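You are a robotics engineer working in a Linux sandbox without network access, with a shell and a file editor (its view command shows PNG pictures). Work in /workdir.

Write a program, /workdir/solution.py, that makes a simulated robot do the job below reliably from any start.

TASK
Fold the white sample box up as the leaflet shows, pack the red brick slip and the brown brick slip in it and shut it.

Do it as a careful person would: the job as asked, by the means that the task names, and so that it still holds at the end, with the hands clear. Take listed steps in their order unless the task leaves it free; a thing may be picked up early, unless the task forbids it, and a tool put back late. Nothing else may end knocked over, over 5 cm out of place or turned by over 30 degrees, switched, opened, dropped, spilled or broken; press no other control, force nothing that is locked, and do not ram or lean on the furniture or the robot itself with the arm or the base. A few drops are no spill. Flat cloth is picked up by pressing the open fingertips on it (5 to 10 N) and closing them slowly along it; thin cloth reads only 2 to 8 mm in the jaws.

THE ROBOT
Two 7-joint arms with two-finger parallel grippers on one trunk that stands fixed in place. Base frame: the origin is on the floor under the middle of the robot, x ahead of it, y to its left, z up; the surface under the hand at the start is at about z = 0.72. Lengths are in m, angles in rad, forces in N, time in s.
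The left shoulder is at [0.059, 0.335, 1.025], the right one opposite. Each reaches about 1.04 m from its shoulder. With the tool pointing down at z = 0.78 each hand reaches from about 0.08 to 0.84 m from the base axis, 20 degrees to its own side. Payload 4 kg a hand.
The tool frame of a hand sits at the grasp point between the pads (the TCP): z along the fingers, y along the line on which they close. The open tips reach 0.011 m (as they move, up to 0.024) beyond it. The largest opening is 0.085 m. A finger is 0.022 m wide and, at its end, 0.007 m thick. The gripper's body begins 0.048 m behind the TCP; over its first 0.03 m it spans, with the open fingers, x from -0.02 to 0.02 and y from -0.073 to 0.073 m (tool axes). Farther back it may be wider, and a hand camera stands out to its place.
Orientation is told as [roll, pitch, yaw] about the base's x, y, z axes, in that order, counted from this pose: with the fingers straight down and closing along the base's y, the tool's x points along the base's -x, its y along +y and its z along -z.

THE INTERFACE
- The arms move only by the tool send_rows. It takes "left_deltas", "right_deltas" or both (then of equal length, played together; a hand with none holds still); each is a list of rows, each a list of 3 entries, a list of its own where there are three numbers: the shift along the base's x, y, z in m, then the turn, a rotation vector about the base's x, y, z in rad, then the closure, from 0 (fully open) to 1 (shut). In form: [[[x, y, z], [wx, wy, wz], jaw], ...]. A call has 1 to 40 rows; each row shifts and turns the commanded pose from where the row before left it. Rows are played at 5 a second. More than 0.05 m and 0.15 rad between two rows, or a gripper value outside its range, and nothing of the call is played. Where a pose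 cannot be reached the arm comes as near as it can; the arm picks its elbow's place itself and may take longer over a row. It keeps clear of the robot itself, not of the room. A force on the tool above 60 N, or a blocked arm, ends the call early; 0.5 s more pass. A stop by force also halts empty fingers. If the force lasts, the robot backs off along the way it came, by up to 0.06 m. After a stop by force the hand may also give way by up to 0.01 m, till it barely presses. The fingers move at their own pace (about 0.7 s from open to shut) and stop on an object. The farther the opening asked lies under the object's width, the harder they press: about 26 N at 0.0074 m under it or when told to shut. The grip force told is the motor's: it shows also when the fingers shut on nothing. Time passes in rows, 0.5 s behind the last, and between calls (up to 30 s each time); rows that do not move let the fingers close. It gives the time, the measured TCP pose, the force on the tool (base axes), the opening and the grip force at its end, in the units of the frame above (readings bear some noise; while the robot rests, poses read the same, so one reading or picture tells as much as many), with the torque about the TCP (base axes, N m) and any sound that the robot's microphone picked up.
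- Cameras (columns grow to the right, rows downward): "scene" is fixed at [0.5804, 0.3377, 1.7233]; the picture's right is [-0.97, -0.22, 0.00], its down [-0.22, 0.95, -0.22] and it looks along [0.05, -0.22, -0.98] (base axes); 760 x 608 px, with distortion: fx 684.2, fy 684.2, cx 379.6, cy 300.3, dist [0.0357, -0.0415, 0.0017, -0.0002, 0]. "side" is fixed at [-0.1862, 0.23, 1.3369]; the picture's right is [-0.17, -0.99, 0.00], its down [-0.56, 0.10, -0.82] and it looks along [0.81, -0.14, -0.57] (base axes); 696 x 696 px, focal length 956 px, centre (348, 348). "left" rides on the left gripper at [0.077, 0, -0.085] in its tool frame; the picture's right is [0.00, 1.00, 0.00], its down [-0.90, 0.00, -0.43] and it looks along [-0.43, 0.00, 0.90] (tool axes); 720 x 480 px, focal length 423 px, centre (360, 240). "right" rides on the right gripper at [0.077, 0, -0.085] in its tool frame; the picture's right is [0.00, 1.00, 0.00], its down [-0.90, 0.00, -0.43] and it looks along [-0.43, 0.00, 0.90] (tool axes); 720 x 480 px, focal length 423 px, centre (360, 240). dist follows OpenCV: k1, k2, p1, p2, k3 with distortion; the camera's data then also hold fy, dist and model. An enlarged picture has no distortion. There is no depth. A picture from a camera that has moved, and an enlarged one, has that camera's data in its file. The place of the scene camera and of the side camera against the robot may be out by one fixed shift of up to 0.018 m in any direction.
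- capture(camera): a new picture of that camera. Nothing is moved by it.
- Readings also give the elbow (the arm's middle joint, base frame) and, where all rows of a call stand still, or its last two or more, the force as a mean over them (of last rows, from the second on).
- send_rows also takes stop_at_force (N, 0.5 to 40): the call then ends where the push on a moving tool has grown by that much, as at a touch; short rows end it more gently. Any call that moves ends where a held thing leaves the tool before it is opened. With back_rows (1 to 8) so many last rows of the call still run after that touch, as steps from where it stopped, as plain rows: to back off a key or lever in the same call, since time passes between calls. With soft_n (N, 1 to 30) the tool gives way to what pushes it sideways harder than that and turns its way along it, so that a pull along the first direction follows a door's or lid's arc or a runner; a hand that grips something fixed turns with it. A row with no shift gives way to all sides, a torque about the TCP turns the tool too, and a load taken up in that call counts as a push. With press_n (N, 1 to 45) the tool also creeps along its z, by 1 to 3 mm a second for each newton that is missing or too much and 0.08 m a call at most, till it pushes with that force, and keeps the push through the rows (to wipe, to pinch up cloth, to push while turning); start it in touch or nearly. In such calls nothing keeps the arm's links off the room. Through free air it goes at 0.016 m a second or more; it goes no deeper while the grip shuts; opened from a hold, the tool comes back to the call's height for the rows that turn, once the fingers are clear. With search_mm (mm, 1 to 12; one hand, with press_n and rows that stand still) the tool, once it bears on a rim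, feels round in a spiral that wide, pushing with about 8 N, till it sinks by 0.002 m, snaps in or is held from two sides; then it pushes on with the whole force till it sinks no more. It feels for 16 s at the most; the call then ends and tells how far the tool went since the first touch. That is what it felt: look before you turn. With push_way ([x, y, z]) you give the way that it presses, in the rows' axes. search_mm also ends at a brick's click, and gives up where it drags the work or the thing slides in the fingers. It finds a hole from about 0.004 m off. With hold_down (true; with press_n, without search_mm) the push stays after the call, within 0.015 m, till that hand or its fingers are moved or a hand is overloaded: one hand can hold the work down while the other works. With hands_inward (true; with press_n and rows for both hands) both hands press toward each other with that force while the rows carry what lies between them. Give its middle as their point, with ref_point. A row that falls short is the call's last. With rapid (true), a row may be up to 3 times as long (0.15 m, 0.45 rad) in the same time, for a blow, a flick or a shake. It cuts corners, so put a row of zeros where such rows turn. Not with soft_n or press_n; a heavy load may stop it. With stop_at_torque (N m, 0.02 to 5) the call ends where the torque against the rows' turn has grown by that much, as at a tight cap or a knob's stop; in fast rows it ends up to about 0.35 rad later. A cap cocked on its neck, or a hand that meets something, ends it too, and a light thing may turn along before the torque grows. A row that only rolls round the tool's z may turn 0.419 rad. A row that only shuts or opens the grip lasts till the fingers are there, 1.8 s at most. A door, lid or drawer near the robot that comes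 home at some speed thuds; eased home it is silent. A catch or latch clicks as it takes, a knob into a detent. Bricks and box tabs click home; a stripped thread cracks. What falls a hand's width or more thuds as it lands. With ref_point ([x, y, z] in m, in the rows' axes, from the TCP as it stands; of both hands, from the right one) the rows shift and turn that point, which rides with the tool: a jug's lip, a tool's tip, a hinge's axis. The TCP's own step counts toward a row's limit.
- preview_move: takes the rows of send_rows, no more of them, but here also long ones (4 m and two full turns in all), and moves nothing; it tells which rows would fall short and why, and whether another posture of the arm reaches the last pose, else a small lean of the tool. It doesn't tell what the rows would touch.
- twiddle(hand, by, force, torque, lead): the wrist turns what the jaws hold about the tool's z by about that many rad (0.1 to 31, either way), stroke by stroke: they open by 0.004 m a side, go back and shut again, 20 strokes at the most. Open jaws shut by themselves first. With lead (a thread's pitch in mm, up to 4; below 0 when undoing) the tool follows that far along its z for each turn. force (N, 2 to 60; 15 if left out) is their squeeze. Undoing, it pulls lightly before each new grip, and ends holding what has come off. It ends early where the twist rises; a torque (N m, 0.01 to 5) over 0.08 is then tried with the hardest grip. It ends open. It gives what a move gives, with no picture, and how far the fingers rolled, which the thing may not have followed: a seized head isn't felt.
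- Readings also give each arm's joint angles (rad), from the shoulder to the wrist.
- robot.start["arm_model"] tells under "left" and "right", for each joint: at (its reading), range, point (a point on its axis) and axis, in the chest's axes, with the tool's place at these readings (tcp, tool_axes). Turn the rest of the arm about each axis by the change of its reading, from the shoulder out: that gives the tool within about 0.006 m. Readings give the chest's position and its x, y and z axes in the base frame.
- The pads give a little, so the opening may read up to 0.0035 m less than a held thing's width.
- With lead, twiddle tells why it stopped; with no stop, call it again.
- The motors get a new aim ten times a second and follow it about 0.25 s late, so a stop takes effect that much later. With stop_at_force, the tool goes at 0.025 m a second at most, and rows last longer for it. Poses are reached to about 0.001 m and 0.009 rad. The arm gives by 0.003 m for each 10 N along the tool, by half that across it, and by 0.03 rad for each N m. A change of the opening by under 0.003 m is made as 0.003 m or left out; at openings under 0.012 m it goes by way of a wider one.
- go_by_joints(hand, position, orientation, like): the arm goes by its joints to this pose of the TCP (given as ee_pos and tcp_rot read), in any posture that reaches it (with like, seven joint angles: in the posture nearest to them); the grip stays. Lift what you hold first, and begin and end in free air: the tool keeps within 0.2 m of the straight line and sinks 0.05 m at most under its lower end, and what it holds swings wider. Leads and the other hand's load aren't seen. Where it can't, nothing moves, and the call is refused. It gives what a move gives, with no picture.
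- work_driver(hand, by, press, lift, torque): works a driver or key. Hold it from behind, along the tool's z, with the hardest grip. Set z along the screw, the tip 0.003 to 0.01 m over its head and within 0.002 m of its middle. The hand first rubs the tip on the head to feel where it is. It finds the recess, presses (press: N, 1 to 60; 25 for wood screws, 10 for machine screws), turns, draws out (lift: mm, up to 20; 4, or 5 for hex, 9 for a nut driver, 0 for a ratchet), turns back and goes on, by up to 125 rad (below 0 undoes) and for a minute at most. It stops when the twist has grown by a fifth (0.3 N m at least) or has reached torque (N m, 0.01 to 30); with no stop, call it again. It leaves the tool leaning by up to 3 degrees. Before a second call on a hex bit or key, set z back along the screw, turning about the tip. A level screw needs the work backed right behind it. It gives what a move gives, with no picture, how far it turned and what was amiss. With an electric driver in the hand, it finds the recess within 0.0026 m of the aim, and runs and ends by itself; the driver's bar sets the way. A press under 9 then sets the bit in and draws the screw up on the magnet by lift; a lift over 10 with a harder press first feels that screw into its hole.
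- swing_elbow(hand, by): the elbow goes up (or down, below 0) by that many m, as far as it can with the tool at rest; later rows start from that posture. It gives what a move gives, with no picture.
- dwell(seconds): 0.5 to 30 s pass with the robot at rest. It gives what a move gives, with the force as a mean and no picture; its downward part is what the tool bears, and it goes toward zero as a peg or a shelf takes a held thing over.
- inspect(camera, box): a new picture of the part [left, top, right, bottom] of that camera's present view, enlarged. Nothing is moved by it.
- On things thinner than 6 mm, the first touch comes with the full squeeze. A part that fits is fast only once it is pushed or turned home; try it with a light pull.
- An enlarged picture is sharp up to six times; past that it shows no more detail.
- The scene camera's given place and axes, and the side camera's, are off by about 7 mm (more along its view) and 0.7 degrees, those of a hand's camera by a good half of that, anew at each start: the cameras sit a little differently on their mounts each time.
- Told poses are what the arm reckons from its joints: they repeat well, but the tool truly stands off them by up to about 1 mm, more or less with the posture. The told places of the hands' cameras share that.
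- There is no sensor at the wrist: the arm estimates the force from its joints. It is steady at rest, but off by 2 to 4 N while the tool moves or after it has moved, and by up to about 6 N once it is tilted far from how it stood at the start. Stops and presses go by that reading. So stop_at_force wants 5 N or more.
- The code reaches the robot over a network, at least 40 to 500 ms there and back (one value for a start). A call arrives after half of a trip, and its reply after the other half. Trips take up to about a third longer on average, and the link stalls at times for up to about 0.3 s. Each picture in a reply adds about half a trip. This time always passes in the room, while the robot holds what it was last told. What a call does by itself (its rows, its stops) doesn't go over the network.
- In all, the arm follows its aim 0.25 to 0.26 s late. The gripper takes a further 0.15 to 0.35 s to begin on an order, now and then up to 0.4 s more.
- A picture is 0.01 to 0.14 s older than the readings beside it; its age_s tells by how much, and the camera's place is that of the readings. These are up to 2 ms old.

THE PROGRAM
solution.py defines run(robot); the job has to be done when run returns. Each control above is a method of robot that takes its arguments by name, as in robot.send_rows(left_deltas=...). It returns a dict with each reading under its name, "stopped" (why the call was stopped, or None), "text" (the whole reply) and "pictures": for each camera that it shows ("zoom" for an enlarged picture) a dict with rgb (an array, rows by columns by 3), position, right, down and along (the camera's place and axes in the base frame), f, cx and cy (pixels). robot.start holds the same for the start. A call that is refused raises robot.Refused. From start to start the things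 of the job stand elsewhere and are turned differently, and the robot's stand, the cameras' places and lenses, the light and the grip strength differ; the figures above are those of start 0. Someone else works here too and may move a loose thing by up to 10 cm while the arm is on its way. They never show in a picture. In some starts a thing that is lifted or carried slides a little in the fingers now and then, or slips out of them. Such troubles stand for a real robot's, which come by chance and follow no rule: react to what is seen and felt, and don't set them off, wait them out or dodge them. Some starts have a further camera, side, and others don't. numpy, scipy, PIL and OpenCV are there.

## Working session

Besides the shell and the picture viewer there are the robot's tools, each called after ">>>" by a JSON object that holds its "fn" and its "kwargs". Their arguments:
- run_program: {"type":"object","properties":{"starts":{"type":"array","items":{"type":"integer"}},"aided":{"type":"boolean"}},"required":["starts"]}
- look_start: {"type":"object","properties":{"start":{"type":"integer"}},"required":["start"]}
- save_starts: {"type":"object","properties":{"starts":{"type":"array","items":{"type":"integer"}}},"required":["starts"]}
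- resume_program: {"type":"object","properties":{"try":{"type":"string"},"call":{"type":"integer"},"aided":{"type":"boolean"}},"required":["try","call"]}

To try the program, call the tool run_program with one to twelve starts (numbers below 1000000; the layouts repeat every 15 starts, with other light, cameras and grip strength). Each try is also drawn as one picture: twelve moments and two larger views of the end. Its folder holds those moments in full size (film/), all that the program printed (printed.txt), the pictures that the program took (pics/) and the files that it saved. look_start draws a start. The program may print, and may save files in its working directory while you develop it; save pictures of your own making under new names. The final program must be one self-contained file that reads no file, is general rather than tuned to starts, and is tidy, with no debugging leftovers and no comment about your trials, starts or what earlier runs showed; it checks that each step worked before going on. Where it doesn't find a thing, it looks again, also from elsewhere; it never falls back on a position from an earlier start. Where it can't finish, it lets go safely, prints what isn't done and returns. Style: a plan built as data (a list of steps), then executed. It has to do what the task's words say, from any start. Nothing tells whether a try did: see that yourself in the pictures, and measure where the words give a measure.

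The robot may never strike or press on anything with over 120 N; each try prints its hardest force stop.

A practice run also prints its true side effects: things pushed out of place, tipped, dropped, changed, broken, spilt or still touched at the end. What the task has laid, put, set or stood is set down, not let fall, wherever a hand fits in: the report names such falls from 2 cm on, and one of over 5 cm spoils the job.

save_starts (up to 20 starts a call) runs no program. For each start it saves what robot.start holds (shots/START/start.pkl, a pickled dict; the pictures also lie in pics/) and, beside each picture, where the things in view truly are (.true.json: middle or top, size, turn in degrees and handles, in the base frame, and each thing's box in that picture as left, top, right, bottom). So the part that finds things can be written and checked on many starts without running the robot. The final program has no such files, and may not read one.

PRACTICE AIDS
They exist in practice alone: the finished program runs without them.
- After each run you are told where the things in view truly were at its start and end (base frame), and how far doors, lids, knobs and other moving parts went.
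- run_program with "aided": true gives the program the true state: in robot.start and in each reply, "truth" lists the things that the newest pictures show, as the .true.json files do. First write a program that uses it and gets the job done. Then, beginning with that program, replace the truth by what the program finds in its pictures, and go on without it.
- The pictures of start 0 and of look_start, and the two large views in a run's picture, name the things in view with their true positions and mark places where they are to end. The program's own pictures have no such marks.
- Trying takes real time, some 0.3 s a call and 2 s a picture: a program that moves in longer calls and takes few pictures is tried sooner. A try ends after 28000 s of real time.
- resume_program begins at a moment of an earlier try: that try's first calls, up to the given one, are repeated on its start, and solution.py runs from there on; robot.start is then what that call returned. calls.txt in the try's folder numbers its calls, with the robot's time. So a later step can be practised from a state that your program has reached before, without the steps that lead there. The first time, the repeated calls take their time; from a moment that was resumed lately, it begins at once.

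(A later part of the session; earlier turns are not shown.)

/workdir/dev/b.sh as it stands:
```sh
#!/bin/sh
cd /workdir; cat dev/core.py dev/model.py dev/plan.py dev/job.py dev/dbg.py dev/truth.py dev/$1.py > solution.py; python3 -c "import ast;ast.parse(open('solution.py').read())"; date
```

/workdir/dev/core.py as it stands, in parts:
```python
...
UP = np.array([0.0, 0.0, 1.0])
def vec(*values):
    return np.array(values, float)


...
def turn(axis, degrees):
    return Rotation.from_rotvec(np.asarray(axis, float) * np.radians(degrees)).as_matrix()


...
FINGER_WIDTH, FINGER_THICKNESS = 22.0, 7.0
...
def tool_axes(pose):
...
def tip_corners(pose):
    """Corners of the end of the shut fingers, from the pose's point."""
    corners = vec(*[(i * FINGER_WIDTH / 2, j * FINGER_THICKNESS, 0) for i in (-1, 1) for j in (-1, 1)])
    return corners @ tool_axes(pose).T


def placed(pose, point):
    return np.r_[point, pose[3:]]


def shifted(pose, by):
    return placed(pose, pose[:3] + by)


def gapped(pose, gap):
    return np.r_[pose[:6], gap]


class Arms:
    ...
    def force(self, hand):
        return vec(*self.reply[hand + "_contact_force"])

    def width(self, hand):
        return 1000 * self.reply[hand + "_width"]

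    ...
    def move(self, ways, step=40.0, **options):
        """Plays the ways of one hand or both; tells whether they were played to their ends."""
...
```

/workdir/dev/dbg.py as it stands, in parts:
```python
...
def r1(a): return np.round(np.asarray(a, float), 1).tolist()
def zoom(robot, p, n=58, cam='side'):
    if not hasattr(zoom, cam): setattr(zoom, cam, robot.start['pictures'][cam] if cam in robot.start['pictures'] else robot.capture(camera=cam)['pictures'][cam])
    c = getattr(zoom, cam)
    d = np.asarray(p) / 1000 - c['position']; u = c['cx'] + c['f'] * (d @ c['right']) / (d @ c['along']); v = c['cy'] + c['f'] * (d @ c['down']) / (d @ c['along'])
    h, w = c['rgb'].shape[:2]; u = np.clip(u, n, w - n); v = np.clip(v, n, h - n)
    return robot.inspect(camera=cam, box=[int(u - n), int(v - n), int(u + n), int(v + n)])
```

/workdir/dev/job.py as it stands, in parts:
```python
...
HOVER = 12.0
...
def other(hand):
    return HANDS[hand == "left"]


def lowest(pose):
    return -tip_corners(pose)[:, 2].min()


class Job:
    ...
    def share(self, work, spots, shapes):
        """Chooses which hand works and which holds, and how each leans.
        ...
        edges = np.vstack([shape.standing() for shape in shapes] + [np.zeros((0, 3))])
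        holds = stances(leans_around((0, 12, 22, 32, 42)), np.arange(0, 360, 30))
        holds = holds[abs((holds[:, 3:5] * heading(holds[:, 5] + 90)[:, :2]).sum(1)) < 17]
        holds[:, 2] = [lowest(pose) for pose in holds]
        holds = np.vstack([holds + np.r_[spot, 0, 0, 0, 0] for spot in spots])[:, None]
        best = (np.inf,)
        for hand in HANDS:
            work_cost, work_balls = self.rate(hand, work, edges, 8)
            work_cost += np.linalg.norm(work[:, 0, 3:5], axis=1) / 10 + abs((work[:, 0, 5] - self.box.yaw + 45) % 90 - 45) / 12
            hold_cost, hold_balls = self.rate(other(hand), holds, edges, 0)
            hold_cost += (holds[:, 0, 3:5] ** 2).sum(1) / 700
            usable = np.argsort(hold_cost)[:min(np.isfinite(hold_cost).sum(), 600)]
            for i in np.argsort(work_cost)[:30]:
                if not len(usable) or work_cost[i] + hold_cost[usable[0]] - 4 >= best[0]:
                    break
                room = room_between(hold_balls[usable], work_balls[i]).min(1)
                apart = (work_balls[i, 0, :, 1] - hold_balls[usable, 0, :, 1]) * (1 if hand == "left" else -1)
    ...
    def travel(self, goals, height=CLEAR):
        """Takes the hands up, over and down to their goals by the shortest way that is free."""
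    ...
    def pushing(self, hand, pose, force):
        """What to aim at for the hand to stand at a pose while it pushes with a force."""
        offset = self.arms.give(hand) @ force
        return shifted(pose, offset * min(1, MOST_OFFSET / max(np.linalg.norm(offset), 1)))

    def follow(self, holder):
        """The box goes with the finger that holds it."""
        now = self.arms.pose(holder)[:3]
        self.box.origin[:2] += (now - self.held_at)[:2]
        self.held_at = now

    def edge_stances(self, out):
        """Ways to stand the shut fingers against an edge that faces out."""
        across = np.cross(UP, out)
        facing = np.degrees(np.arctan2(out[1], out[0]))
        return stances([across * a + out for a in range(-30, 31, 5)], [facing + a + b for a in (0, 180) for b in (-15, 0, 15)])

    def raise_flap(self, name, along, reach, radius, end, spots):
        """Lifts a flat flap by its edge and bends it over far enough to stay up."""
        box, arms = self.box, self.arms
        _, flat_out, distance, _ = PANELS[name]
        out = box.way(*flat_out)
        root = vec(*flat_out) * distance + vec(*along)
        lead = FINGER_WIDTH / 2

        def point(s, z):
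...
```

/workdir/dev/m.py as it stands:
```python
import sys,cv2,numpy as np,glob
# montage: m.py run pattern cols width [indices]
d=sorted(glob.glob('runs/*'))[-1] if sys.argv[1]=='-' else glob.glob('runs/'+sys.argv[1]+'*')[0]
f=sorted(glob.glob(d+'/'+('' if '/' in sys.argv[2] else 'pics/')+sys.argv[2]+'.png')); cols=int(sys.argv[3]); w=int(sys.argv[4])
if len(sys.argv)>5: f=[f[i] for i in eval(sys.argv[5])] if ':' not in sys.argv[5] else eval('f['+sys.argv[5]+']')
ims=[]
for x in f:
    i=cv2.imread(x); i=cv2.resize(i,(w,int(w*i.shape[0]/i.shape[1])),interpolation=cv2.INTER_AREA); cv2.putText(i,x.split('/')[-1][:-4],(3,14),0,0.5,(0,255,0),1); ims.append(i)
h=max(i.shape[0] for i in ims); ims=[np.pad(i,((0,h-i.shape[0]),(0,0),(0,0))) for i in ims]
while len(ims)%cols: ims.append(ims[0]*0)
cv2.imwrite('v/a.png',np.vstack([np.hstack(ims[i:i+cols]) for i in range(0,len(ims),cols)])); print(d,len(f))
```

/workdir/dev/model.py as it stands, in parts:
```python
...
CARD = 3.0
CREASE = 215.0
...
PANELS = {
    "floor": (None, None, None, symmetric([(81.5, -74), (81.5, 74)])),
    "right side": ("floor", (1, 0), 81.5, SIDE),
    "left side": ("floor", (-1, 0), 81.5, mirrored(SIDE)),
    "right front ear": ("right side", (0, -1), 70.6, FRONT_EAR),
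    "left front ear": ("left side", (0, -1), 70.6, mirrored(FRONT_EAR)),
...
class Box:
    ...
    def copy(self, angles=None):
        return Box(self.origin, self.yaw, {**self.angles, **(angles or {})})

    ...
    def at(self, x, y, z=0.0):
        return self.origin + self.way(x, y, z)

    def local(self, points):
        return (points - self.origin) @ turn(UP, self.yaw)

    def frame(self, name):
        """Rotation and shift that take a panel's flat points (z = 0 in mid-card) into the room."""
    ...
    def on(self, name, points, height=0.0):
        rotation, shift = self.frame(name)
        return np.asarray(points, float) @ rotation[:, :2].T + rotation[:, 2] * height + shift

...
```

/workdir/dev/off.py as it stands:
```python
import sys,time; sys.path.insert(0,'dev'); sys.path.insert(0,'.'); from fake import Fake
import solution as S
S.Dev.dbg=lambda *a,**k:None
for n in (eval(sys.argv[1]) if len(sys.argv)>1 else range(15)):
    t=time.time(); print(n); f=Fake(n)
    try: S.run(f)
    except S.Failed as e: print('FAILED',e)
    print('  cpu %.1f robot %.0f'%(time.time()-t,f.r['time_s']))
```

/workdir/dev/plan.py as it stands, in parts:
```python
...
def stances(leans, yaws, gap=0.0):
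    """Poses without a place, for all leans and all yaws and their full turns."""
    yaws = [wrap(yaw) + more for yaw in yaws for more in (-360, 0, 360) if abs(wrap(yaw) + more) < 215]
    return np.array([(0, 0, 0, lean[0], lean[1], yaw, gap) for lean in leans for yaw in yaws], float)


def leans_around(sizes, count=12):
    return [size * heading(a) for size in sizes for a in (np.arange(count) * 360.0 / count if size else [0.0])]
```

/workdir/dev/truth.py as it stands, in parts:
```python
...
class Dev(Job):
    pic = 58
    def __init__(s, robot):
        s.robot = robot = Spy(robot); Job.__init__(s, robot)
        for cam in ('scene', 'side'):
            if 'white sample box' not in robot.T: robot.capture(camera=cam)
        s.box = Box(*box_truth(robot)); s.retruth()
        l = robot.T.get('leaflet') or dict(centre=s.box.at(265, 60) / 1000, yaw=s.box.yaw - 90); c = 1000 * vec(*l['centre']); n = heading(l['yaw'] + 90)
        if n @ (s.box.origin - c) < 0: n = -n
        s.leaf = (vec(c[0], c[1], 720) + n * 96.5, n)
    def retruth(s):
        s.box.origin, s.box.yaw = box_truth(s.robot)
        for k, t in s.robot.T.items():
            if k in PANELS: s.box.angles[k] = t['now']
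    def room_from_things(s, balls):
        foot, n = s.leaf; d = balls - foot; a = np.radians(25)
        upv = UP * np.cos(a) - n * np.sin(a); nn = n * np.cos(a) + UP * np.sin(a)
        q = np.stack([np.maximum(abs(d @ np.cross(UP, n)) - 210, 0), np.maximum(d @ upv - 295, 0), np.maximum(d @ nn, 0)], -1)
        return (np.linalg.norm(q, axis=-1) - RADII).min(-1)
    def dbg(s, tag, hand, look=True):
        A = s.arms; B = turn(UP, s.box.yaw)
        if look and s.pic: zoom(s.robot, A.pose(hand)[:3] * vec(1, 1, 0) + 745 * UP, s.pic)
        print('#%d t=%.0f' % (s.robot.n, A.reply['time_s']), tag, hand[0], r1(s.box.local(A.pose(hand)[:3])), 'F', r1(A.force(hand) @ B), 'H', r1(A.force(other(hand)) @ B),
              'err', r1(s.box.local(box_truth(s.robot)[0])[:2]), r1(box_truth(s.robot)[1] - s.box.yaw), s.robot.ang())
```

```bash
cd /workdir; python3 - <<'E'
s=open('dev/job.py').read()
a=s.index("    def raise_flap(")
s=s[:a]+'''    def take_hold(self, hand, start, hold, force, then=()):
        """Brings the working hand to its start and presses the box down with the other."""
        holder = other(hand)
        self.travel({hand: start, holder: shifted(hold, HOVER * UP)})
        press = [hold, self.pushing(holder, hold, force / 2), self.pushing(holder, hold, force)]
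        self.arms.move({holder: press, hand: list(then) or [start] * 3}, step=9)
        self.held_at = hold[:3].copy()
        self.follow(holder)

    def release(self, holder):
        self.follow(holder)
        pose = self.arms.pose(holder)
        self.arms.move({holder: [pose, shifted(pose, HOVER * UP)]}, step=15)

    def raise_flap(self, name, reach, along, grip, spots, bends):
        """Lifts a flat flap by its edge and pushes it on through the given bends.

        A bend: where the leading corner of the fingers is (out from the hinge, up) and how it pushes (inward, up).
        """
        box, arms = self.box, self.arms
        _, flat_out, distance, _ = PANELS[name]
        out = box.way(*flat_out)
        root = vec(*flat_out) * distance + vec(*along)
        lead, ground = FINGER_WIDTH / 2, 0.0

        def point(s, z):
            return box.at(*root, z + ground) + out * (s + lead)

        def stroke(s, z, inward=0.0, upward=0.0):
            return self.pushing(hand, placed(stance, point(s, z)), upward * UP - inward * out)

        def by_edge(angle, below, squeeze):
            c, s = np.cos(np.radians(angle)), np.sin(np.radians(angle))
            bend = CREASE / reach * min(0.4 + angle / 15, 1)
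            return stroke(reach * c + 1.5 * s, max(1.5 + reach * s - 1.5 * c - below, 0),
                          squeeze * c + bend * s, bend * c - squeeze * s)

        keys = [(reach + 8, 2), (0, reach - 12), bends[-1][:2]]
        work = self.edge_stances(out)[:, None] + [np.r_[point(s, z), 0, 0, 0, 0] for s, z in keys]
        hand, way, hold = self.share(work, [box.at(*spot, CARD) for spot in spots], [box, box.copy({name: 90})])
        holder, stance = other(hand), way[0]
        lead = -(tip_corners(stance) @ out).min()
        land = placed(stance, point(reach + 7, lowest(stance)))
        self.take_hold(hand, shifted(land, HOVER * UP), hold, grip / 4 * out - 42 * UP,
                       [shifted(land, 4 * UP), land, shifted(land, -4 * UP)])
        ground = arms.pose(hand)[2] - box.origin[2]
        arms.move({hand: [stroke(reach + 1, 0, 2, -4), stroke(reach, 0, grip, -3)]}, step=5)
        self.follow(holder)
        root += vec(*flat_out) * ((arms.pose(hand)[:3] - point(reach, 0)) @ out)
        self.dbg("edge %s" % r1(root), hand)
        arms.move({hand: [by_edge(angle, 0, grip) for angle in (0, 7, 15, 24, 34)]}, step=6)
        self.dbg("lift", hand)
        self.follow(holder)
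        below = reach * np.sin(np.radians(9))
        way = [stroke(reach + 7, reach / 2), stroke(reach + 7, 2), stroke(reach + 4, 0.5), stroke(reach, 0.5, grip * 0.8, 0)]
        for angle in (14, 22, 31, 41, 53, 65, 77, 90):
            slide = max(angle - 41, 0) / 49
            way.append(by_edge(angle, below + (0.3 * min(reach, 45) - below) * slide, grip * 0.8 * max(1 - angle / 65, 0)))
        way += [stroke(*bend) for bend in bends]
        if self.slow:
            for w in way[3:]:
                arms.move({hand: way[:4] if w is way[3] else [w]}, step=8)
                self.dbg("bend", hand)
        else:
            arms.move({hand: way + way[-1:]}, step=8)
        self.follow(holder)
        self.dbg("over", hand)
        return hand, stroke

    def fold_flap(self, name, reach, along, grip, spots, end):
        """Bends a flap so far over that it springs back to stand up."""
        radius = 0.7 * reach
        push = CREASE / radius
        turns = np.radians(np.linspace(90, end, int((end - 90) / 12) + 1)[1:])
        bends = [(radius * c + 1.5 * s, 1.5 + radius * s - 1.5 * c, push * s, push * c)
                 for c, s in zip(np.cos(turns), np.sin(turns))]
        hand, stroke = self.raise_flap(name, reach, along, grip, spots, bends)
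        self.arms.move({hand: [stroke(-radius / 2, radius + 2), stroke(6, radius + 6), stroke(reach * 0.6, reach + 12)]}, step=15)
        self.release(other(hand))
        self.box.angles[name] = 0.547 * (end - 12)
        self.dbg("done", hand)

    def sweep(self, name, stance, angles):
        """Places for the fingers that hold an ear at these angles."""
        _, flat_out, distance, outline = PANELS[name]
        axes = tool_axes(stance)
        outside = [(i * 11, j * half, -up) for i in (-1, 1) for j in (-1, 1) for half, up in ((7, 0), (14, 6), (19, 25))]
        outside = vec(*outside) @ axes.T
        poses = []
        for angle in angles:
            shape = self.box.copy({name: angle})
            rotation, _ = shape.frame(name)
            root = shape.on(name, (np.sign(outline[0][0]) * 100, flat_out[1] * distance))
            ahead, normal = rotation[:, 1] * flat_out[1], -rotation[:, 2]
            wanted = (self.box.origin[2] + 11 + lowest(stance), root @ ahead + 24 + 12 * axes[:, 2] @ ahead,
                      root @ normal + CARD / 2 - (outside @ normal).min())
            poses.append(placed(stance, np.linalg.solve([UP, ahead, normal], wanted)))
        return np.array(poses)

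    def fold_ear(self, name, end):
        box = self.box
        x, y = np.sign(PANELS[name][3][0][0]), PANELS[name][1][1]
        upright = self.sweep(name, np.zeros(7), (-20, 60, 150))
        work = stances(leans_around((0, 8, 16, 24), 8), box.yaw + np.arange(0, 360, 45))[:, None] + upright
        spots = [box.at(-x * a, -y * b, CARD) for a, b in ((0, 0), (25, 20))]
        hand, way, hold = self.share(work, spots, [box, box.copy({name: 90})])
        start = self.sweep(name, way[0], [-22])[0]
        self.take_hold(hand, shifted(start, 36 * UP), hold, -22 * UP, [shifted(start, 18 * UP), start, start])
        way = list(self.sweep(name, way[0], np.linspace(-10, end, 13)))
        way[-1] = self.pushing(hand, way[-1], box.way(3 * x, 0))
        self.arms.move({hand: way + way[-1:]}, step=12)
        self.dbg("over", hand)
        back = shifted(way[-1], box.way(-14 * x, -y * 22))
        self.arms.move({hand: [back, shifted(back, 36 * UP)]}, step=18)
        self.release(other(hand))
        box.angles[name] = 0.547 * (end - 12)
        self.dbg("done", hand)
'''
open('dev/job.py','w').write(s)
s=open('dev/truth.py').read()
s=s.replace("    pic = 58\n","    pic = 58; slow = False\n")
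open('dev/truth.py','w').write(s)
E
cat > dev/e2.py <<'E'
def run(robot):
    J = Dev(robot)
    for name, k in (('left side', -1), ('right side', 1)):
        J.fold_flap(name, 39.5, (0, 0), 20, [(-k * x, 0) for x in (0, 25)], 142)
    for name, end in (('right back ear', 170), ('right front ear', 165), ('left front ear', 160), ('left back ear', 175)):
        J.fold_ear(name, end)
E
dev/b.sh e2; python3 dev/off.py "[0,7,13]"
```

```text
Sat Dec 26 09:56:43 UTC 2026
0
  share left [-140.0, 0.0, 2.0] [1.9, 4.7, 132.0, 0.0] hold [25.0, -0.0, 9.9] [-0.0, -32.0, 60.0, 0.0] room 35.8
  travel room 45.0 legs 3
  share right [140.0, -0.0, 2.0] [-4.6, -8.9, -33.0, 0.0] hold [-25.0, 0.0, 7.9] [0.0, 22.0, 60.0, 0.0] room 31.9
  travel room 27.3 legs 3
  share left [123.6, 84.2, 11.0] [0.0, 16.0, 57.0, 0.0] hold [-25.0, -20.0, 4.5] [-10.4, -6.0, -60.0, 0.0] room 38.3
  travel room 29.3 legs 4
  share right [116.9, -86.5, 11.0] [0.0, 0.0, -33.0, 0.0] hold [-25.0, 20.0, 7.1] [11.0, 19.1, 60.0, 0.0] room 42.6
  travel room 5.2 legs 4
  share right [-123.6, -84.2, 11.0] [0.0, 0.0, -33.0, 0.0] hold [25.0, 20.0, 7.1] [11.0, 19.1, 60.0, 0.0] room 29.3
  travel room 15.0 legs 4
  share left [-116.9, 86.5, 11.0] [0.0, 0.0, 57.0, 0.0] hold [25.0, -20.0, 7.1] [11.0, -19.1, -60.0, 0.0] room 49.1
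  travel room 3.3 legs 4
  cpu 2.6 robot 90
7
  share right [-140.0, 0.0, 2.0] [-2.5, -4.4, 162.0, 0.0] hold [25.0, -0.0, 9.9] [16.0, 27.7, -90.0, 0.0] room 26.8
  travel room 45.0 legs 3
  share right [140.0, -0.0, 2.0] [-5.2, -19.3, 162.0, 0.0] hold [-25.0, -0.0, 9.9] [0.0, 32.0, 60.0, 0.0] room 32.6
  travel room 28.4 legs 4
  share left [122.4, 84.6, 11.0] [5.7, 5.7, 72.0, 0.0] hold [-25.0, -20.0, 4.5] [-6.0, -10.4, 150.0, 0.0] room 36.9
  travel room 37.2 legs 4
  share right [114.3, -87.4, 11.0] [0.0, 0.0, 162.0, 0.0] hold [-25.0, 20.0, 7.9] [0.0, 22.0, 60.0, 0.0] room 37.5
  travel room 7.7 legs 4
  share right [-122.4, -84.6, 11.0] [0.0, 0.0, 162.0, 0.0] hold [25.0, 20.0, 7.1] [11.0, 19.1, 60.0, 0.0] room 44.3
  travel room 6.7 legs 4
  share left [-114.3, 87.4, 11.0] [0.0, 0.0, 72.0, 0.0] hold [25.0, -20.0, 5.4] [6.0, -10.4, 60.0, 0.0] room 35.1
  travel room 15.5 legs 4
  cpu 2.0 robot 87
13
  share left [-140.0, 0.0, 2.0] [0.1, 1.0, 83.0, 0.0] hold [25.0, 0.0, 7.9] [11.0, -19.1, 150.0, 0.0] room 23.3
  travel room 45.0 legs 3
  share right [140.0, -0.0, 2.0] [-0.1, -1.0, -97.0, 0.0] hold [-25.0, -0.0, 9.9] [16.0, 27.7, 90.0, 0.0] room 33.0
  travel room 44.1 legs 4
  share right [123.7, 84.1, 11.0] [0.0, 0.0, -97.0, 0.0] hold [-25.0, -20.0, 5.7] [-6.0, 10.4, 90.0, 0.0] room 40.5
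  travel room 47.3 legs 3
  share right [122.9, -84.4, 11.0] [0.0, 0.0, -97.0, 0.0] hold [-25.0, 20.0, 5.7] [6.0, 10.4, 90.0, 0.0] room 35.3
  travel room 12.9 legs 5
  share left [-123.7, -84.1, 11.0] [0.0, 0.0, 83.0, 0.0] hold [25.0, 20.0, 5.4] [10.4, -6.0, -90.0, 0.0] room 39.0
  travel room 12.9 legs 5
  share left [-122.9, 84.4, 11.0] [0.0, 0.0, 83.0, 0.0] hold [25.0, -20.0, 5.7] [-6.0, -10.4, -90.0, 0.0] room 35.3
  travel room 4.5 legs 4
  cpu 2.1 robot 91
```

>>> {"fn": "run_program", "kwargs": {"starts": [0], "aided": true}}

```text
start 0: the program ran to its end; ended at 92 s after 51 calls; force stops 0; side effects: none; picture: runs/022_start0/film.png
truly, at the start (base frame, m): white sample box middle [0.588, 0.101, 0.721], turned -33.0 degrees; red brick slip middle [0.321, 0.01, 0.73], turned -124.0 degrees; white sample box inside top [0.589, 0.103, 0.723], turned -33.0 degrees; brown brick slip middle [0.49, -0.16, 0.73], turned 125.0 degrees; white sample box inner wall middle [0.512, -0.016, 0.721], turned to 0.0 degrees (shut 90.0, open 0.0); white sample box wall top middle [0.525, 0.003, 0.721], turned to 0.0 degrees (shut 90.0, open 0.0); white sample box right front ear middle [0.621, -0.033, 0.721], turned to 0.0 degrees (shut 90.0, open 0.0); white sample box front wall middle [0.537, 0.022, 0.721], turned to -0.0 degrees (shut 90.0, open 0.0); white sample box left front ear middle [0.452, 0.076, 0.721], turned to 0.0 degrees (shut 90.0, open 0.0); white sample box right side middle [0.673, 0.046, 0.721], turned to 0.0 degrees (shut 90.0, open 0.0); white sample box left back ear middle [0.554, 0.234, 0.721], turned to 0.0 degrees (shut 90.0, open 0.0); white sample box left side middle [0.503, 0.156, 0.721], turned to 0.0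 degrees (shut 90.0, open 0.0); white sample box left lid wing middle [0.612, 0.306, 0.721], turned to 0.0 degrees (shut 90.0, open 0.0); white sample box back wall middle [0.639, 0.18, 0.721], turned to -0.0 degrees (shut 90.0, open 0.0); leaflet middle [0.879, -0.05, 0.853], turned -144.0 degrees; white sample box lid middle [0.687, 0.254, 0.721], turned to 0.0 degrees (shut 90.0, open 0.0)
truly, at the end (base frame, m): white sample box middle [0.586, 0.102, 0.721], turned -33.0 degrees; red brick slip middle [0.321, 0.01, 0.73], turned -124.0 degrees; white sample box inside top [0.587, 0.103, 0.723], turned -33.0 degrees; brown brick slip middle [0.49, -0.16, 0.73], turned 125.0 degrees; white sample box right front ear middle [0.603, 0.003, 0.749], turned to 84.6 degrees (shut 90.0, open 0.0); white sample box right side middle [0.661, 0.052, 0.739], turned to 64.4 degrees (shut 90.0, open 0.0); white sample box front wall middle [0.534, 0.023, 0.722], turned to 0.0 degrees (shut 90.0, open 0.0); white sample box left side middle [0.501, 0.157, 0.722], turned to 0.1 degrees (shut 90.0, open 0.0); white sample box wall top middle [0.522, 0.004, 0.722], turned to -0.0 degrees (shut 90.0, open 0.0); white sample box left back ear middle [0.552, 0.235, 0.722], turned to 0.3 degrees (shut 90.0, open 0.0); white sample box right back ear middle [0.684, 0.124, 0.749], turned to 84.0 degrees (shut 90.0, open 0.0); white sample box back wall middle [0.637, 0.18, 0.722], turned to 0.0 degrees (shut 90.0, open 0.0); white sample box inner wall middle [0.509, -0.015, 0.722], turned to -0.0 degrees (shut 90.0, open 0.0); white sample box left front ear middle [0.449, 0.078, 0.722], turned to 0.1 degrees (shut 90.0, open 0.0); white sample box left lid wing middle [0.611, 0.307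, 0.722], turned to -0.0 degrees (shut 90.0, open 0.0); white sample box lid middle [0.686, 0.254, 0.722], turned to -0.0 degrees (shut 90.0, open 0.0)
truly, parts that move: white sample box inner wall turns from 90 (shut) to 0 (open) degrees: 0 at the start, 0 to 0 on the way, -0 at the end; white sample box wall top turns from 90 (shut) to 0 (open) degrees: 0 at the start, 0 to 0 on the way, -0 at the end; white sample box right front ear turns from 90 (shut) to 0 (open) degrees: 0 at the start, -5.9 to 163.4 on the way, 84.6 at the end; white sample box front wall turns from 90 (shut) to 0 (open) degrees: -0 at the start, -0 to -0 on the way, 0 at the end; white sample box left front ear turns from 90 (shut) to 0 (open) degrees: 0 at the start, 0 to 0.1 on the way, 0.1 at the end; white sample box right side turns from 90 (shut) to 0 (open) degrees: 0 at the start, 0 to 137.8 on the way, 64.4 at the end; white sample box left back ear turns from 90 (shut) to 0 (open) degrees: 0 at the start, 0 to 0.3 on the way, 0.3 at the end; white sample box left side turns from 90 (shut) to 0 (open) degrees: 0 at the start, 0 to 0.2 on the way, 0.1 at the end
, 0.0] room 35.8
  travel room 45.0 legs 3
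#5 t=14 edge [-78.1, 0.0] l [-130.1, 0.2, 1.5] F [-14.6, -2.1, 2.6] H [7.1, 3.0, 33.2] err [0.4, 0.5] 0.0 
#7 t=16 lift l [-111.8, 0.9, 24.1] F [-1.0, -0.1, -0.1] H [7.0, 2.9, 33.5] err [0.4, 0.5] 0.0 
#9 t=21 over l [-68.3, -0.3, 18.3] F [-1.7, -0.0, 0.2] H [6.9, 2.6, 33.7] err [0.3, 0.5] 0.0 
#12 t=25 done l [-113.9, -0.3, 51.5] F [-0.9, -1.0, -1.1] H [3.1, -0.9, 0.4] err [0.4, 0.6] 0.0 
  share right [140.0, -0.0, 2.0] [-10.1, -17.3, 147.0, 0.0] hold [-25.0, 0.0, 9.9] [0.0, 32.0, 120.0, 0.0] room 32.6
  travel room 38.8 legs 3
#16 t=33 edge [82.3, 0.0] r [132.9, -1.3, 2.5] F [20.6, -1.8, 5.4] H [-1.9, 0.5, 38.8] err [1.0, 0.2] 0.0 
#18 t=34 lift r [126.7, -1.6, 21.1] F [20.5, -0.2, 3.6] H [-4.1, 0.6, 40.0] err [-1.2, -0.1] 0.0 rs=29
#20 t=40 over r [73.1, 0.5, 23.5] F [8.9, 1.0, 8.0] H [-3.8, 0.6, 39.4] err [0.3, -0.1] 0.0 rbe=-6 rfe=-6 rs=138
#23 t=44 done r [117.1, -0.4, 53.5] F [-0.6, 0.1, 1.0] H [-0.1, 0.4, 0.1] err [0.3, -0.1] 0.0 rbe=-1 rfe=-1 rs=71
  share left [123.6, 84.2, 11.0] [0.0, 16.0, 57.0, 0.0] hold [-25.0, -20.0, 4.5] [-6.0, -10.4, 150.0, 0.0] room 40.6
  travel room 52.7 legs 4
#27 t=53 over l [70.4, 46.2, 16.4] F [-0.9, -0.3, 0.6] H [1.0, 1.1, 24.3] err [0.2, 0.2] 0.0 rbe=160 rfe=-1 rs=64
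#30 t=56 done l [56.7, 24.6, 51.2] F [-1.1, -1.6, -1.6] H [0.6, 1.1, 1.0] err [0.2, 0.2] 0.0 rbe=84 rfe=-1 rs=64
  share right [116.9, -86.5, 11.0] [0.0, 0.0, 147.0, 0.0] hold [-25.0, 20.0, 7.9] [0.0, 22.0, 120.0, 0.0] room 39.8
  travel room 9.9 legs 4
#34 t=65 over r [67.5, -52.3, 11.7] F [-1.0, 1.2, 0.6] H [-0.6, -1.7, 21.4] err [0.7, 1.2] 0.0 rbe=84 rfe=163 rs=65
#37 t=67 done r [53.9, -29.9, 47.8] F [-0.2, -1.0, 0.2] H [-0.7, 0.0, -0.3] err [0.7, 1.2] 0.0 rbe=84 rfe=85 rs=64
  share right [-123.6, -84.2, 11.0] [0.0, 0.0, 147.0, 0.0] hold [25.0, 20.0, 7.1] [11.0, 19.1, 60.0, 0.0] room 36.5
  travel room 14.0 legs 4
#41 t=76 over r [-65.1, -54.1, 10.4] F [1.9, -1.4, 0.5] H [0.5, 1.4, 20.9] err [0.6, 1.1] 0.0 rbe=84 rfe=85 rs=64
#44 t=79 done r [-50.7, -32.2, 46.7] F [0.1, 1.3, -0.8] H [-1.4, -0.3, -0.5] err [0.6, 1.1] 0.0 rbe=84 rfe=85 rs=64
  share left [-116.9, 86.5, 11.0] [0.0, 0.0, 57.0, 0.0] hold [25.0, -20.0, 7.9] [-0.0, -22.0, 60.0, 0.0] room 39.1
  travel room 8.5 legs 4
#48 t=89 over l [-69.9, 47.4, 10.1] F [-1.0, 1.0, -1.0] H [3.0, 2.1, 21.8] err [-0.2, 1.1] 0.0 rbe=84 rfe=85 rs=64
#51 t=92 done l [-56.4, 25.4, 45.8] F [-0.3, -0.7, 0.0] H [0.4, 1.6, -0.4] err [-0.2, 1.1] 0.0 rbe=84 rfe=85 rs=64
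```

```bash
cd /workdir; python3 dev/m.py - '*zoom' 4 450 "[0,1,4,5,8,9,10,11]"; head -3 runs/022_start0/printed.txt
```

```text
runs/022_start0 8
  share left [-140.0, 0.0, 2.0] [1.9, 4.7, 132.0, 0.0] hold [25.0, -0.0, 9.9] [-0.0, -32.0, 60.0, 0.0] room 35.8
  travel room 45.0 legs 3
#5 t=14 edge [-78.1, 0.0] l [-130.1, 0.2, 1.5] F [-14.6, -2.1, 2.6] H [7.1, 3.0, 33.2] err [0.4, 0.5] 0.0 
```

View /workdir/v/a.png

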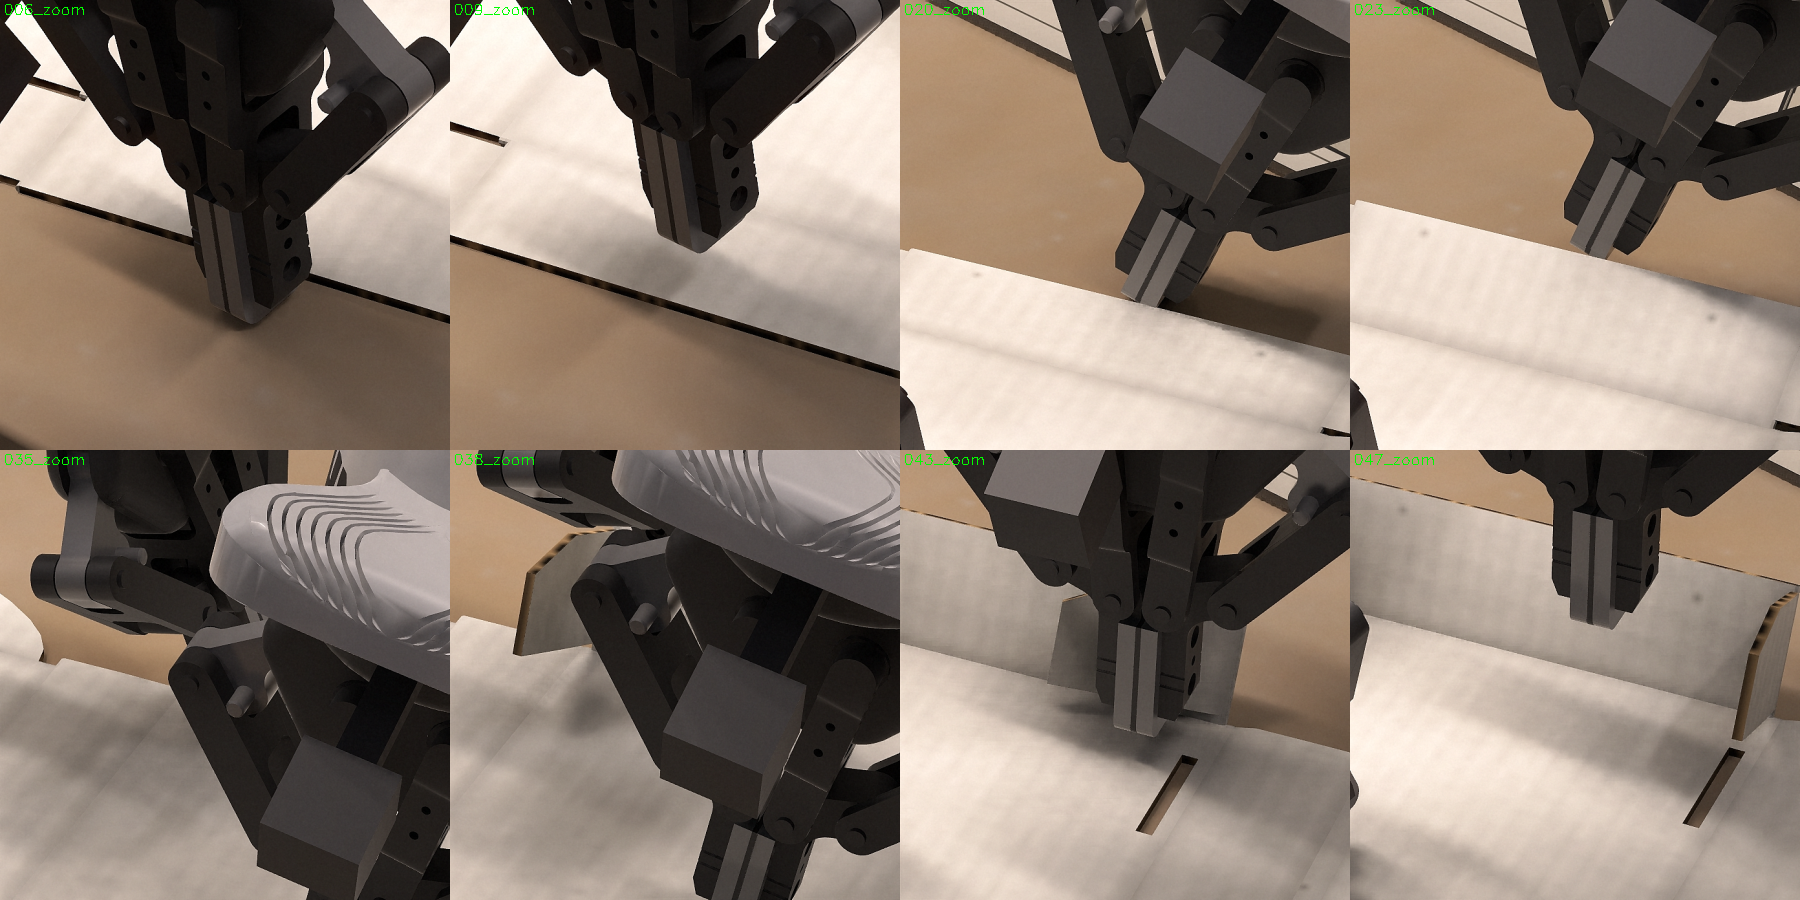

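```bash
cd /workdir; cat > dev/e3.py <<'E'
def run(robot):
    J = Dev(robot); A = J.arms; box = J.box; J.pic = 0; out = box.way(-1, 0); B = turn(UP, box.yaw)
    hold = np.r_[box.at(45, 0, 9.9), 0, -32, -60, 0]
    first = True
    for tag, yaw, gap, lead in (('x', -33, 0, 11), ('x15', -18, 0, 12.4), ('back', 57, 0, 7), ('pad', 57, 60, -30)):
        st = vec(0, 0, 0, 0, 0, yaw, gap)
        if gap: st[3:5] = 4 * out[:2]
        P = lambda s, y, z: placed(st, box.at(-121 - s - lead, y, z + (2.1 if gap else 0)))
        if first: J.take_hold('left', P(7, 0, 12), hold, 4 * out - 42 * UP); first = False
        else: A.move({'left': [P(10, 0, 20), P(7, 0, 12)]})
        A.move({'left': [P(7, 0, 0), P(7, 0, -4)]}, step=5); g = box.local(A.pose('left')[:3])[2] - (2.1 if gap else 0)
        res = []
        for h in (0.3, 1.3, 2.2):
            A.move({'left': [P(6, 0, g + h)] * 2 + [P(0, 0, g + h), J.pushing('left', P(0, 0, g + h), -11 * out)] + [J.pushing('left', P(0, 0, g + h), -11 * out)]}, step=4)
            p = box.local(A.pose('left')[:3]); res.append((r1(-121 - lead - p[0]), r1(p[2] - g - (2.1 if gap else 0)), r1((A.force('left') @ B)[0])))
        print(tag, 'ground', r1(g), 'profile (s,h,F)', res)
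        A.move({'left': [P(6, 0, g + 0.5)] * 2 + [P(0, 0, g + 0.5), J.pushing('left', P(0, 0, g + 0.5), -12 * out)]}, step=4)
        for y in (14, -14):
            A.move({'left': [J.pushing('left', P(0, y, g + 0.5), -12 * out)]}, step=3)
            print('  slide', y, r1(box.local(A.pose('left')[:3])), r1(A.force('left') @ B), r1(A.force('right') @ B))
        A.move({'left': [P(6, 0, g + 0.5), P(6, 0, g - 2), J.pushing('left', P(0, 0, g), -8 * out - 2 * UP)]}, step=4)
        res = []
        for z in (2, 4, 6, 8):
            A.move({'left': [J.pushing('left', P(0, 0, g + z), -8 * out)]}, step=3); zoom(J.robot, box.at(-100, 0, 0), 58)
            res.append((r1(box.local(A.pose('left')[:3])[2] - g - (2.1 if gap else 0)), J.robot.T['left side']['now'], r1((A.force('left') @ B)[[0, 2]])))
        print('  lift', res)
        A.move({'left': [P(8, 0, 14), P(-20, 0, 14), P(-20, 0, -2), P(-20, 0, 20)]}, step=8)
E
dev/b.sh e3
```

```text
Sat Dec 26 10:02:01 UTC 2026
```

>>> {"fn": "run_program", "kwargs": {"starts": [0], "aided": true}}

```text
start 0: the program ran to its end; ended at 117 s after 73 calls; force stops 0; side effects: samples is still touched; picture: runs/023_start0/film.png
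truly, at the start (base frame, m): white sample box middle [0.588, 0.101, 0.721], turned -33.0 degrees; red brick slip middle [0.321, 0.01, 0.73], turned -124.0 degrees; white sample box inside top [0.589, 0.103, 0.723], turned -33.0 degrees; brown brick slip middle [0.49, -0.16, 0.73], turned 125.0 degrees; white sample box inner wall middle [0.512, -0.016, 0.721], turned to 0.0 degrees (shut 90.0, open 0.0); white sample box wall top middle [0.525, 0.003, 0.721], turned to 0.0 degrees (shut 90.0, open 0.0); white sample box right front ear middle [0.621, -0.033, 0.721], turned to 0.0 degrees (shut 90.0, open 0.0); white sample box front wall middle [0.537, 0.022, 0.721], turned to -0.0 degrees (shut 90.0, open 0.0); white sample box left front ear middle [0.452, 0.076, 0.721], turned to 0.0 degrees (shut 90.0, open 0.0); white sample box right side middle [0.673, 0.046, 0.721], turned to 0.0 degrees (shut 90.0, open 0.0); white sample box left back ear middle [0.554, 0.234, 0.721], turned to 0.0 degrees (shut 90.0, open 0.0); white sample box left side middle [0.503, 0.156, 0.721], turned to 0.0 degrees (shut 90.0, open 0.0); white sample box left lid wing middle [0.612, 0.306, 0.721], turned to 0.0 degrees (shut 90.0, open 0.0); white sample box back wall middle [0.639, 0.18, 0.721], turned to -0.0 degrees (shut 90.0, open 0.0); leaflet middle [0.879, -0.05, 0.853], turned -144.0 degrees; white sample box lid middle [0.687, 0.254, 0.721], turned to 0.0 degrees (shut 90.0, open 0.0)
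truly, at the end (base frame, m): white sample box middle [0.589, 0.101, 0.721], turned -34.0 degrees; red brick slip middle [0.321, 0.01, 0.73], turned -124.0 degrees; white sample box inside top [0.59, 0.103, 0.723], turned -34.0 degrees; brown brick slip middle [0.49, -0.16, 0.73], turned 125.0 degrees; white sample box left side middle [0.505, 0.158, 0.721], turned to 0.0 degrees (shut 90.0, open 0.0); white sample box right side middle [0.673, 0.045, 0.722], turned to 0.2 degrees (shut 90.0, open 0.0); white sample box front wall middle [0.537, 0.023, 0.722], turned to 0.1 degrees (shut 90.0, open 0.0); white sample box right front ear middle [0.62, -0.034, 0.722], turned to 0.0 degrees (shut 90.0, open 0.0); white sample box left front ear middle [0.452, 0.079, 0.722], turned to 0.1 degrees (shut 90.0, open 0.0); white sample box left back ear middle [0.557, 0.235, 0.722], turned to 0.4 degrees (shut 90.0, open 0.0); white sample box right back ear middle [0.725, 0.122, 0.722], turned to 0.2 degrees (shut 90.0, open 0.0); white sample box back wall middle [0.641, 0.179, 0.721], turned to 0.1 degrees (shut 90.0, open 0.0); white sample box wall top middle [0.524, 0.004, 0.722], turned to -0.0 degrees (shut 90.0, open 0.0); white sample box inner wall middle [0.512, -0.014, 0.722], turned to -0.0 degrees (shut 90.0, open 0.0); white sample box left lid wing middle [0.616, 0.306, 0.722], turned to -0.0 degrees (shut 90.0, open 0.0); white sample box lid middle [0.691, 0.253, 0.722], turned to -0.1 degrees (shut 90.0, open 0.0)
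truly, parts that move: white sample box inner wall turns from 90 (shut) to 0 (open) degrees: 0 at the start, 0 to 0 on the way, -0 at the end; white sample box wall top turns from 90 (shut) to 0 (open) degrees: 0 at the start, 0 to 0 on the way, -0 at the end; white sample box right front ear turns from 90 (shut) to 0 (open) degrees: 0 at the start, 0 to 0 on the way, 0 at the end; white sample box front wall turns from 90 (shut) to 0 (open) degrees: -0 at the start, -0 to 0.1 on the way, 0.1 at the end; white sample box left front ear turns from 90 (shut) to 0 (open) degrees: 0 at the start, 0 to 0.1 on the way, 0.1 at the end; white sample box right side turns from 90 (shut) to 0 (open) degrees: 0 at the start, 0 to 0.2 on the way, 0.2 at the end; white sample box left back ear turns from 90 (shut) to 0 (open) degrees: 0 at the start, 0 to 0.4 on the way, 0.4 at the end; white sample box left side turns from 90 (shut) to 0 (open) degrees: 0 at the start, 0 to 4.6 on the way, 0 at the end
  travel room 45.0 legs 3
x ground 0.0 profile (s,h,F) [(-1.4, 0.3, -11.1), (-1.6, 1.5, -10.0), (-1.7, 1.7, -11.6)]
  slide 14 [-129.0, 10.2, 0.5] [-9.8, -4.3, 1.7] [4.5, 2.4, 34.9]
  slide -14 [-129.0, -11.5, 0.5] [-10.8, 4.0, 1.0] [4.7, 1.7, 35.2]
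  lift [(1.8, 2.9, [-6.3, -1.5]), (3.0, 4.6, [-5.6, -1.8]), (7.4, 0.9, [-1.2, -0.7]), (8.9, 0.9, [-0.5, 0.1])]
x15 ground 0.1 profile (s,h,F) [(-4.4, 0.8, -7.0), (-8.5, 2.9, -1.3), (-9.0, 4.1, -1.6)]
  slide 14 [-124.6, 14.8, 3.1] [-0.6, -1.0, -0.2] [4.2, 1.6, 35.3]
  slide -14 [-124.7, -13.0, 3.2] [-1.7, 0.6, -0.2] [4.2, 1.3, 35.4]
  lift [(2.0, 2.5, [-3.5, -2.5]), (5.8, 1.2, [-0.9, -0.3]), (7.7, 1.2, [-1.1, -0.7]), (9.1, 1.2, [-1.2, -0.9])]
back ground 0.2 profile (s,h,F) [(-7.0, 2.7, -2.3), (-7.5, 3.7, -2.8), (-6.6, 3.6, -1.4)]
  slide 14 [-120.0, 14.4, 3.1] [-0.9, -0.6, 1.9] [3.8, 1.1, 35.7]
  slide -14 [-120.1, -13.3, 3.1] [-1.8, 1.3, 1.4] [3.8, 1.0, 35.7]
  lift [(3.6, 0.2, [-1.5, -1.9]), (5.1, 0.2, [-1.0, -1.6]), (7.0, 0.2, [-1.1, -1.9]), (9.1, 0.2, [-1.1, -1.3])]
pad ground 0.1 profile (s,h,F) [(-3.5, 1.1, -4.7), (-6.7, 3.5, -1.8), (-6.0, 4.0, -0.8)]
  slide 14 [-84.4, 14.4, 5.5] [-1.7, -1.8, 1.3] [3.5, 0.8, 35.7]
  slide -14 [-83.7, -13.7, 5.4] [-0.7, 1.1, 2.2] [3.5, 0.8, 35.5]
  lift [(1.6, 1.8, [-4.5, -1.7]), (4.3, 1.1, [-0.1, -0.7]), (6.2, 1.1, [0.2, -0.7]), (8.7, 1.1, [-0.3, -0.8])]
```

```bash
cd /workdir
python3 - <<'E'
s=open('dev/job.py').read()
s=s.replace("[facing + a + b for a in (0, 180) for b in (-15, 0, 15)])","(facing, facing + 180))")
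s=s.replace(" + abs((work[:, 0, 5] - self.box.yaw + 45) % 90 - 45) / 12","")
s=s.replace("stances([across * a + out for a in range(-30, 31, 5)]","stances([across * a + out for a in range(-27, 28, 3)]")
s=s.replace("box.yaw + np.arange(0, 360, 45))","box.yaw + np.arange(0, 360, 90))")
s+='''
    def raise_front(self):
        box = self.box
        turns = np.radians((20, 40, 60, 75))
        push = CREASE / 30
        bends = [(1.5 * c - 30 * s, 40.8 + 30 * c + 1.5 * s, push * c, -push * s) for c, s in zip(np.cos(turns), np.sin(turns))]
        hand, stroke = self.raise_flap("front wall", 82.5, (0, 0), 15, [(x, y) for x in (-15, 0, 15) for y in (30, 50)], bends)
        self.arms.move({hand: [stroke(-20, 66), stroke(0, 85), stroke(20, 100)]}, step=15)
        self.release(other(hand))
        box.angles.update({"front wall": 43, "wall top": 35, "inner wall": 15})
        self.dbg("done", hand)

    def roll_front(self):
        box, arms, gap = self.box, self.arms, 42.0
        path = [(-132, 58, 0, 0), (-90, 58, 3, 0), (-60, 57, 5, -3), (-50, 53, 4, -5), (-42, 42.5, 0, -8),
                (-42.5, 35, -2, -8), (-44.5, 29, -4, -7), (-48, 23.5, -5, -6)]
        leans = [box.way(x, y) for x in range(-24, 25, 6) for y in (-6, 0, 6)]
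        work = stances(leans, (box.yaw, box.yaw + 180), gap)[:, None] + [
            np.r_[box.at(0, y - gap / 2, z), 0, 0, 0, 0] for y, z, _, _ in (path[0], path[4], path[-1])]
        shapes = [box, box.copy({"front wall": 90, "wall top": 90, "inner wall": 45})]
        hand, way, hold = self.share(work, [box.at(x, y, CARD) for x in (-15, 0, 15) for y in (30, 50)], shapes)
        stance = way[0]
        start = shifted(stance, UP * lowest(stance))
        self.take_hold(hand, shifted(start, 30 * UP), hold, -35 * UP, [start] * 3)
        for y, z, push, lift in path[1:]:
            arms.move({hand: [self.pushing(hand, placed(stance, box.at(0, y - gap / 2, z + lowest(stance))), box.way(0, push, lift))]}, step=8)
            self.dbg("roll", hand)
        for g, z in ((30, 21), (20, 20), (12, 20), (0, 20)):
            arms.move({hand: [gapped(placed(stance, box.at(0, -70.6, z + lowest(stance))), g)] * 4}, step=8)
            self.dbg("squeeze %.1f" % arms.width(hand), hand)
'''
open('dev/job.py','w').write(s)
E
cat > dev/e2.py <<'E'
def run(robot):
    J = Dev(robot); J.pic = 0
    for name, k in (('left side', -1), ('right side', 1)):
        J.fold_flap(name, 39.5, (0, 0), 21, [(-k * x, 0) for x in (0, 25)], 142)
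    for name in ('right back ear', 'right front ear', 'left front ear', 'left back ear'):
        J.fold_ear(name, 166)
    J.pic = 70; J.slow = True
    J.raise_front()
    J.roll_front()
E
dev/b.sh e2; python3 dev/off.py "[0]"
```

```text
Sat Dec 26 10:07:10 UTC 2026
0
  share left [-140.0, 0.0, 2.0] [10.6, 18.2, -33.0, 0.0] hold [25.0, -0.0, 9.9] [-0.0, -32.0, -60.0, 0.0] room 34.6
  travel room 45.0 legs 3
  share right [140.0, -0.0, 2.0] [-5.7, -10.6, -33.0, 0.0] hold [-25.0, 0.0, 7.9] [0.0, 22.0, 60.0, 0.0] room 32.9
  travel room 26.0 legs 3
  share left [123.6, 84.2, 11.0] [0.0, 16.0, 57.0, 0.0] hold [-25.0, -20.0, 4.5] [-10.4, -6.0, -60.0, 0.0] room 38.3
  travel room 32.0 legs 4
  share right [116.9, -86.5, 11.0] [0.0, 0.0, -33.0, 0.0] hold [-25.0, 20.0, 7.1] [11.0, 19.1, 60.0, 0.0] room 42.6
  travel room 6.5 legs 4
  share right [-123.6, -84.2, 11.0] [0.0, 0.0, -33.0, 0.0] hold [25.0, 20.0, 7.1] [11.0, 19.1, 60.0, 0.0] room 29.3
  travel room 15.0 legs 4
  share left [-116.9, 86.5, 11.0] [0.0, 0.0, 57.0, 0.0] hold [25.0, -20.0, 7.1] [11.0, -19.1, -60.0, 0.0] room 49.1
  travel room 1.9 legs 4
  share right [-0.0, -175.5, 2.0] [14.6, -10.6, -123.0, 0.0] hold [-0.0, 50.0, 4.5] [0.0, 12.0, 0.0, 0.0] room 36.7
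  travel room 21.2 legs 3
  share right [-0.0, -153.0, 58.0] [0.0, 0.0, -33.0, 42.0] hold [0.0, 50.0, 7.9] [19.1, 11.0, 0.0, 0.0] room 36.4
  travel room 52.1 legs 3
  cpu 4.2 robot 141
```

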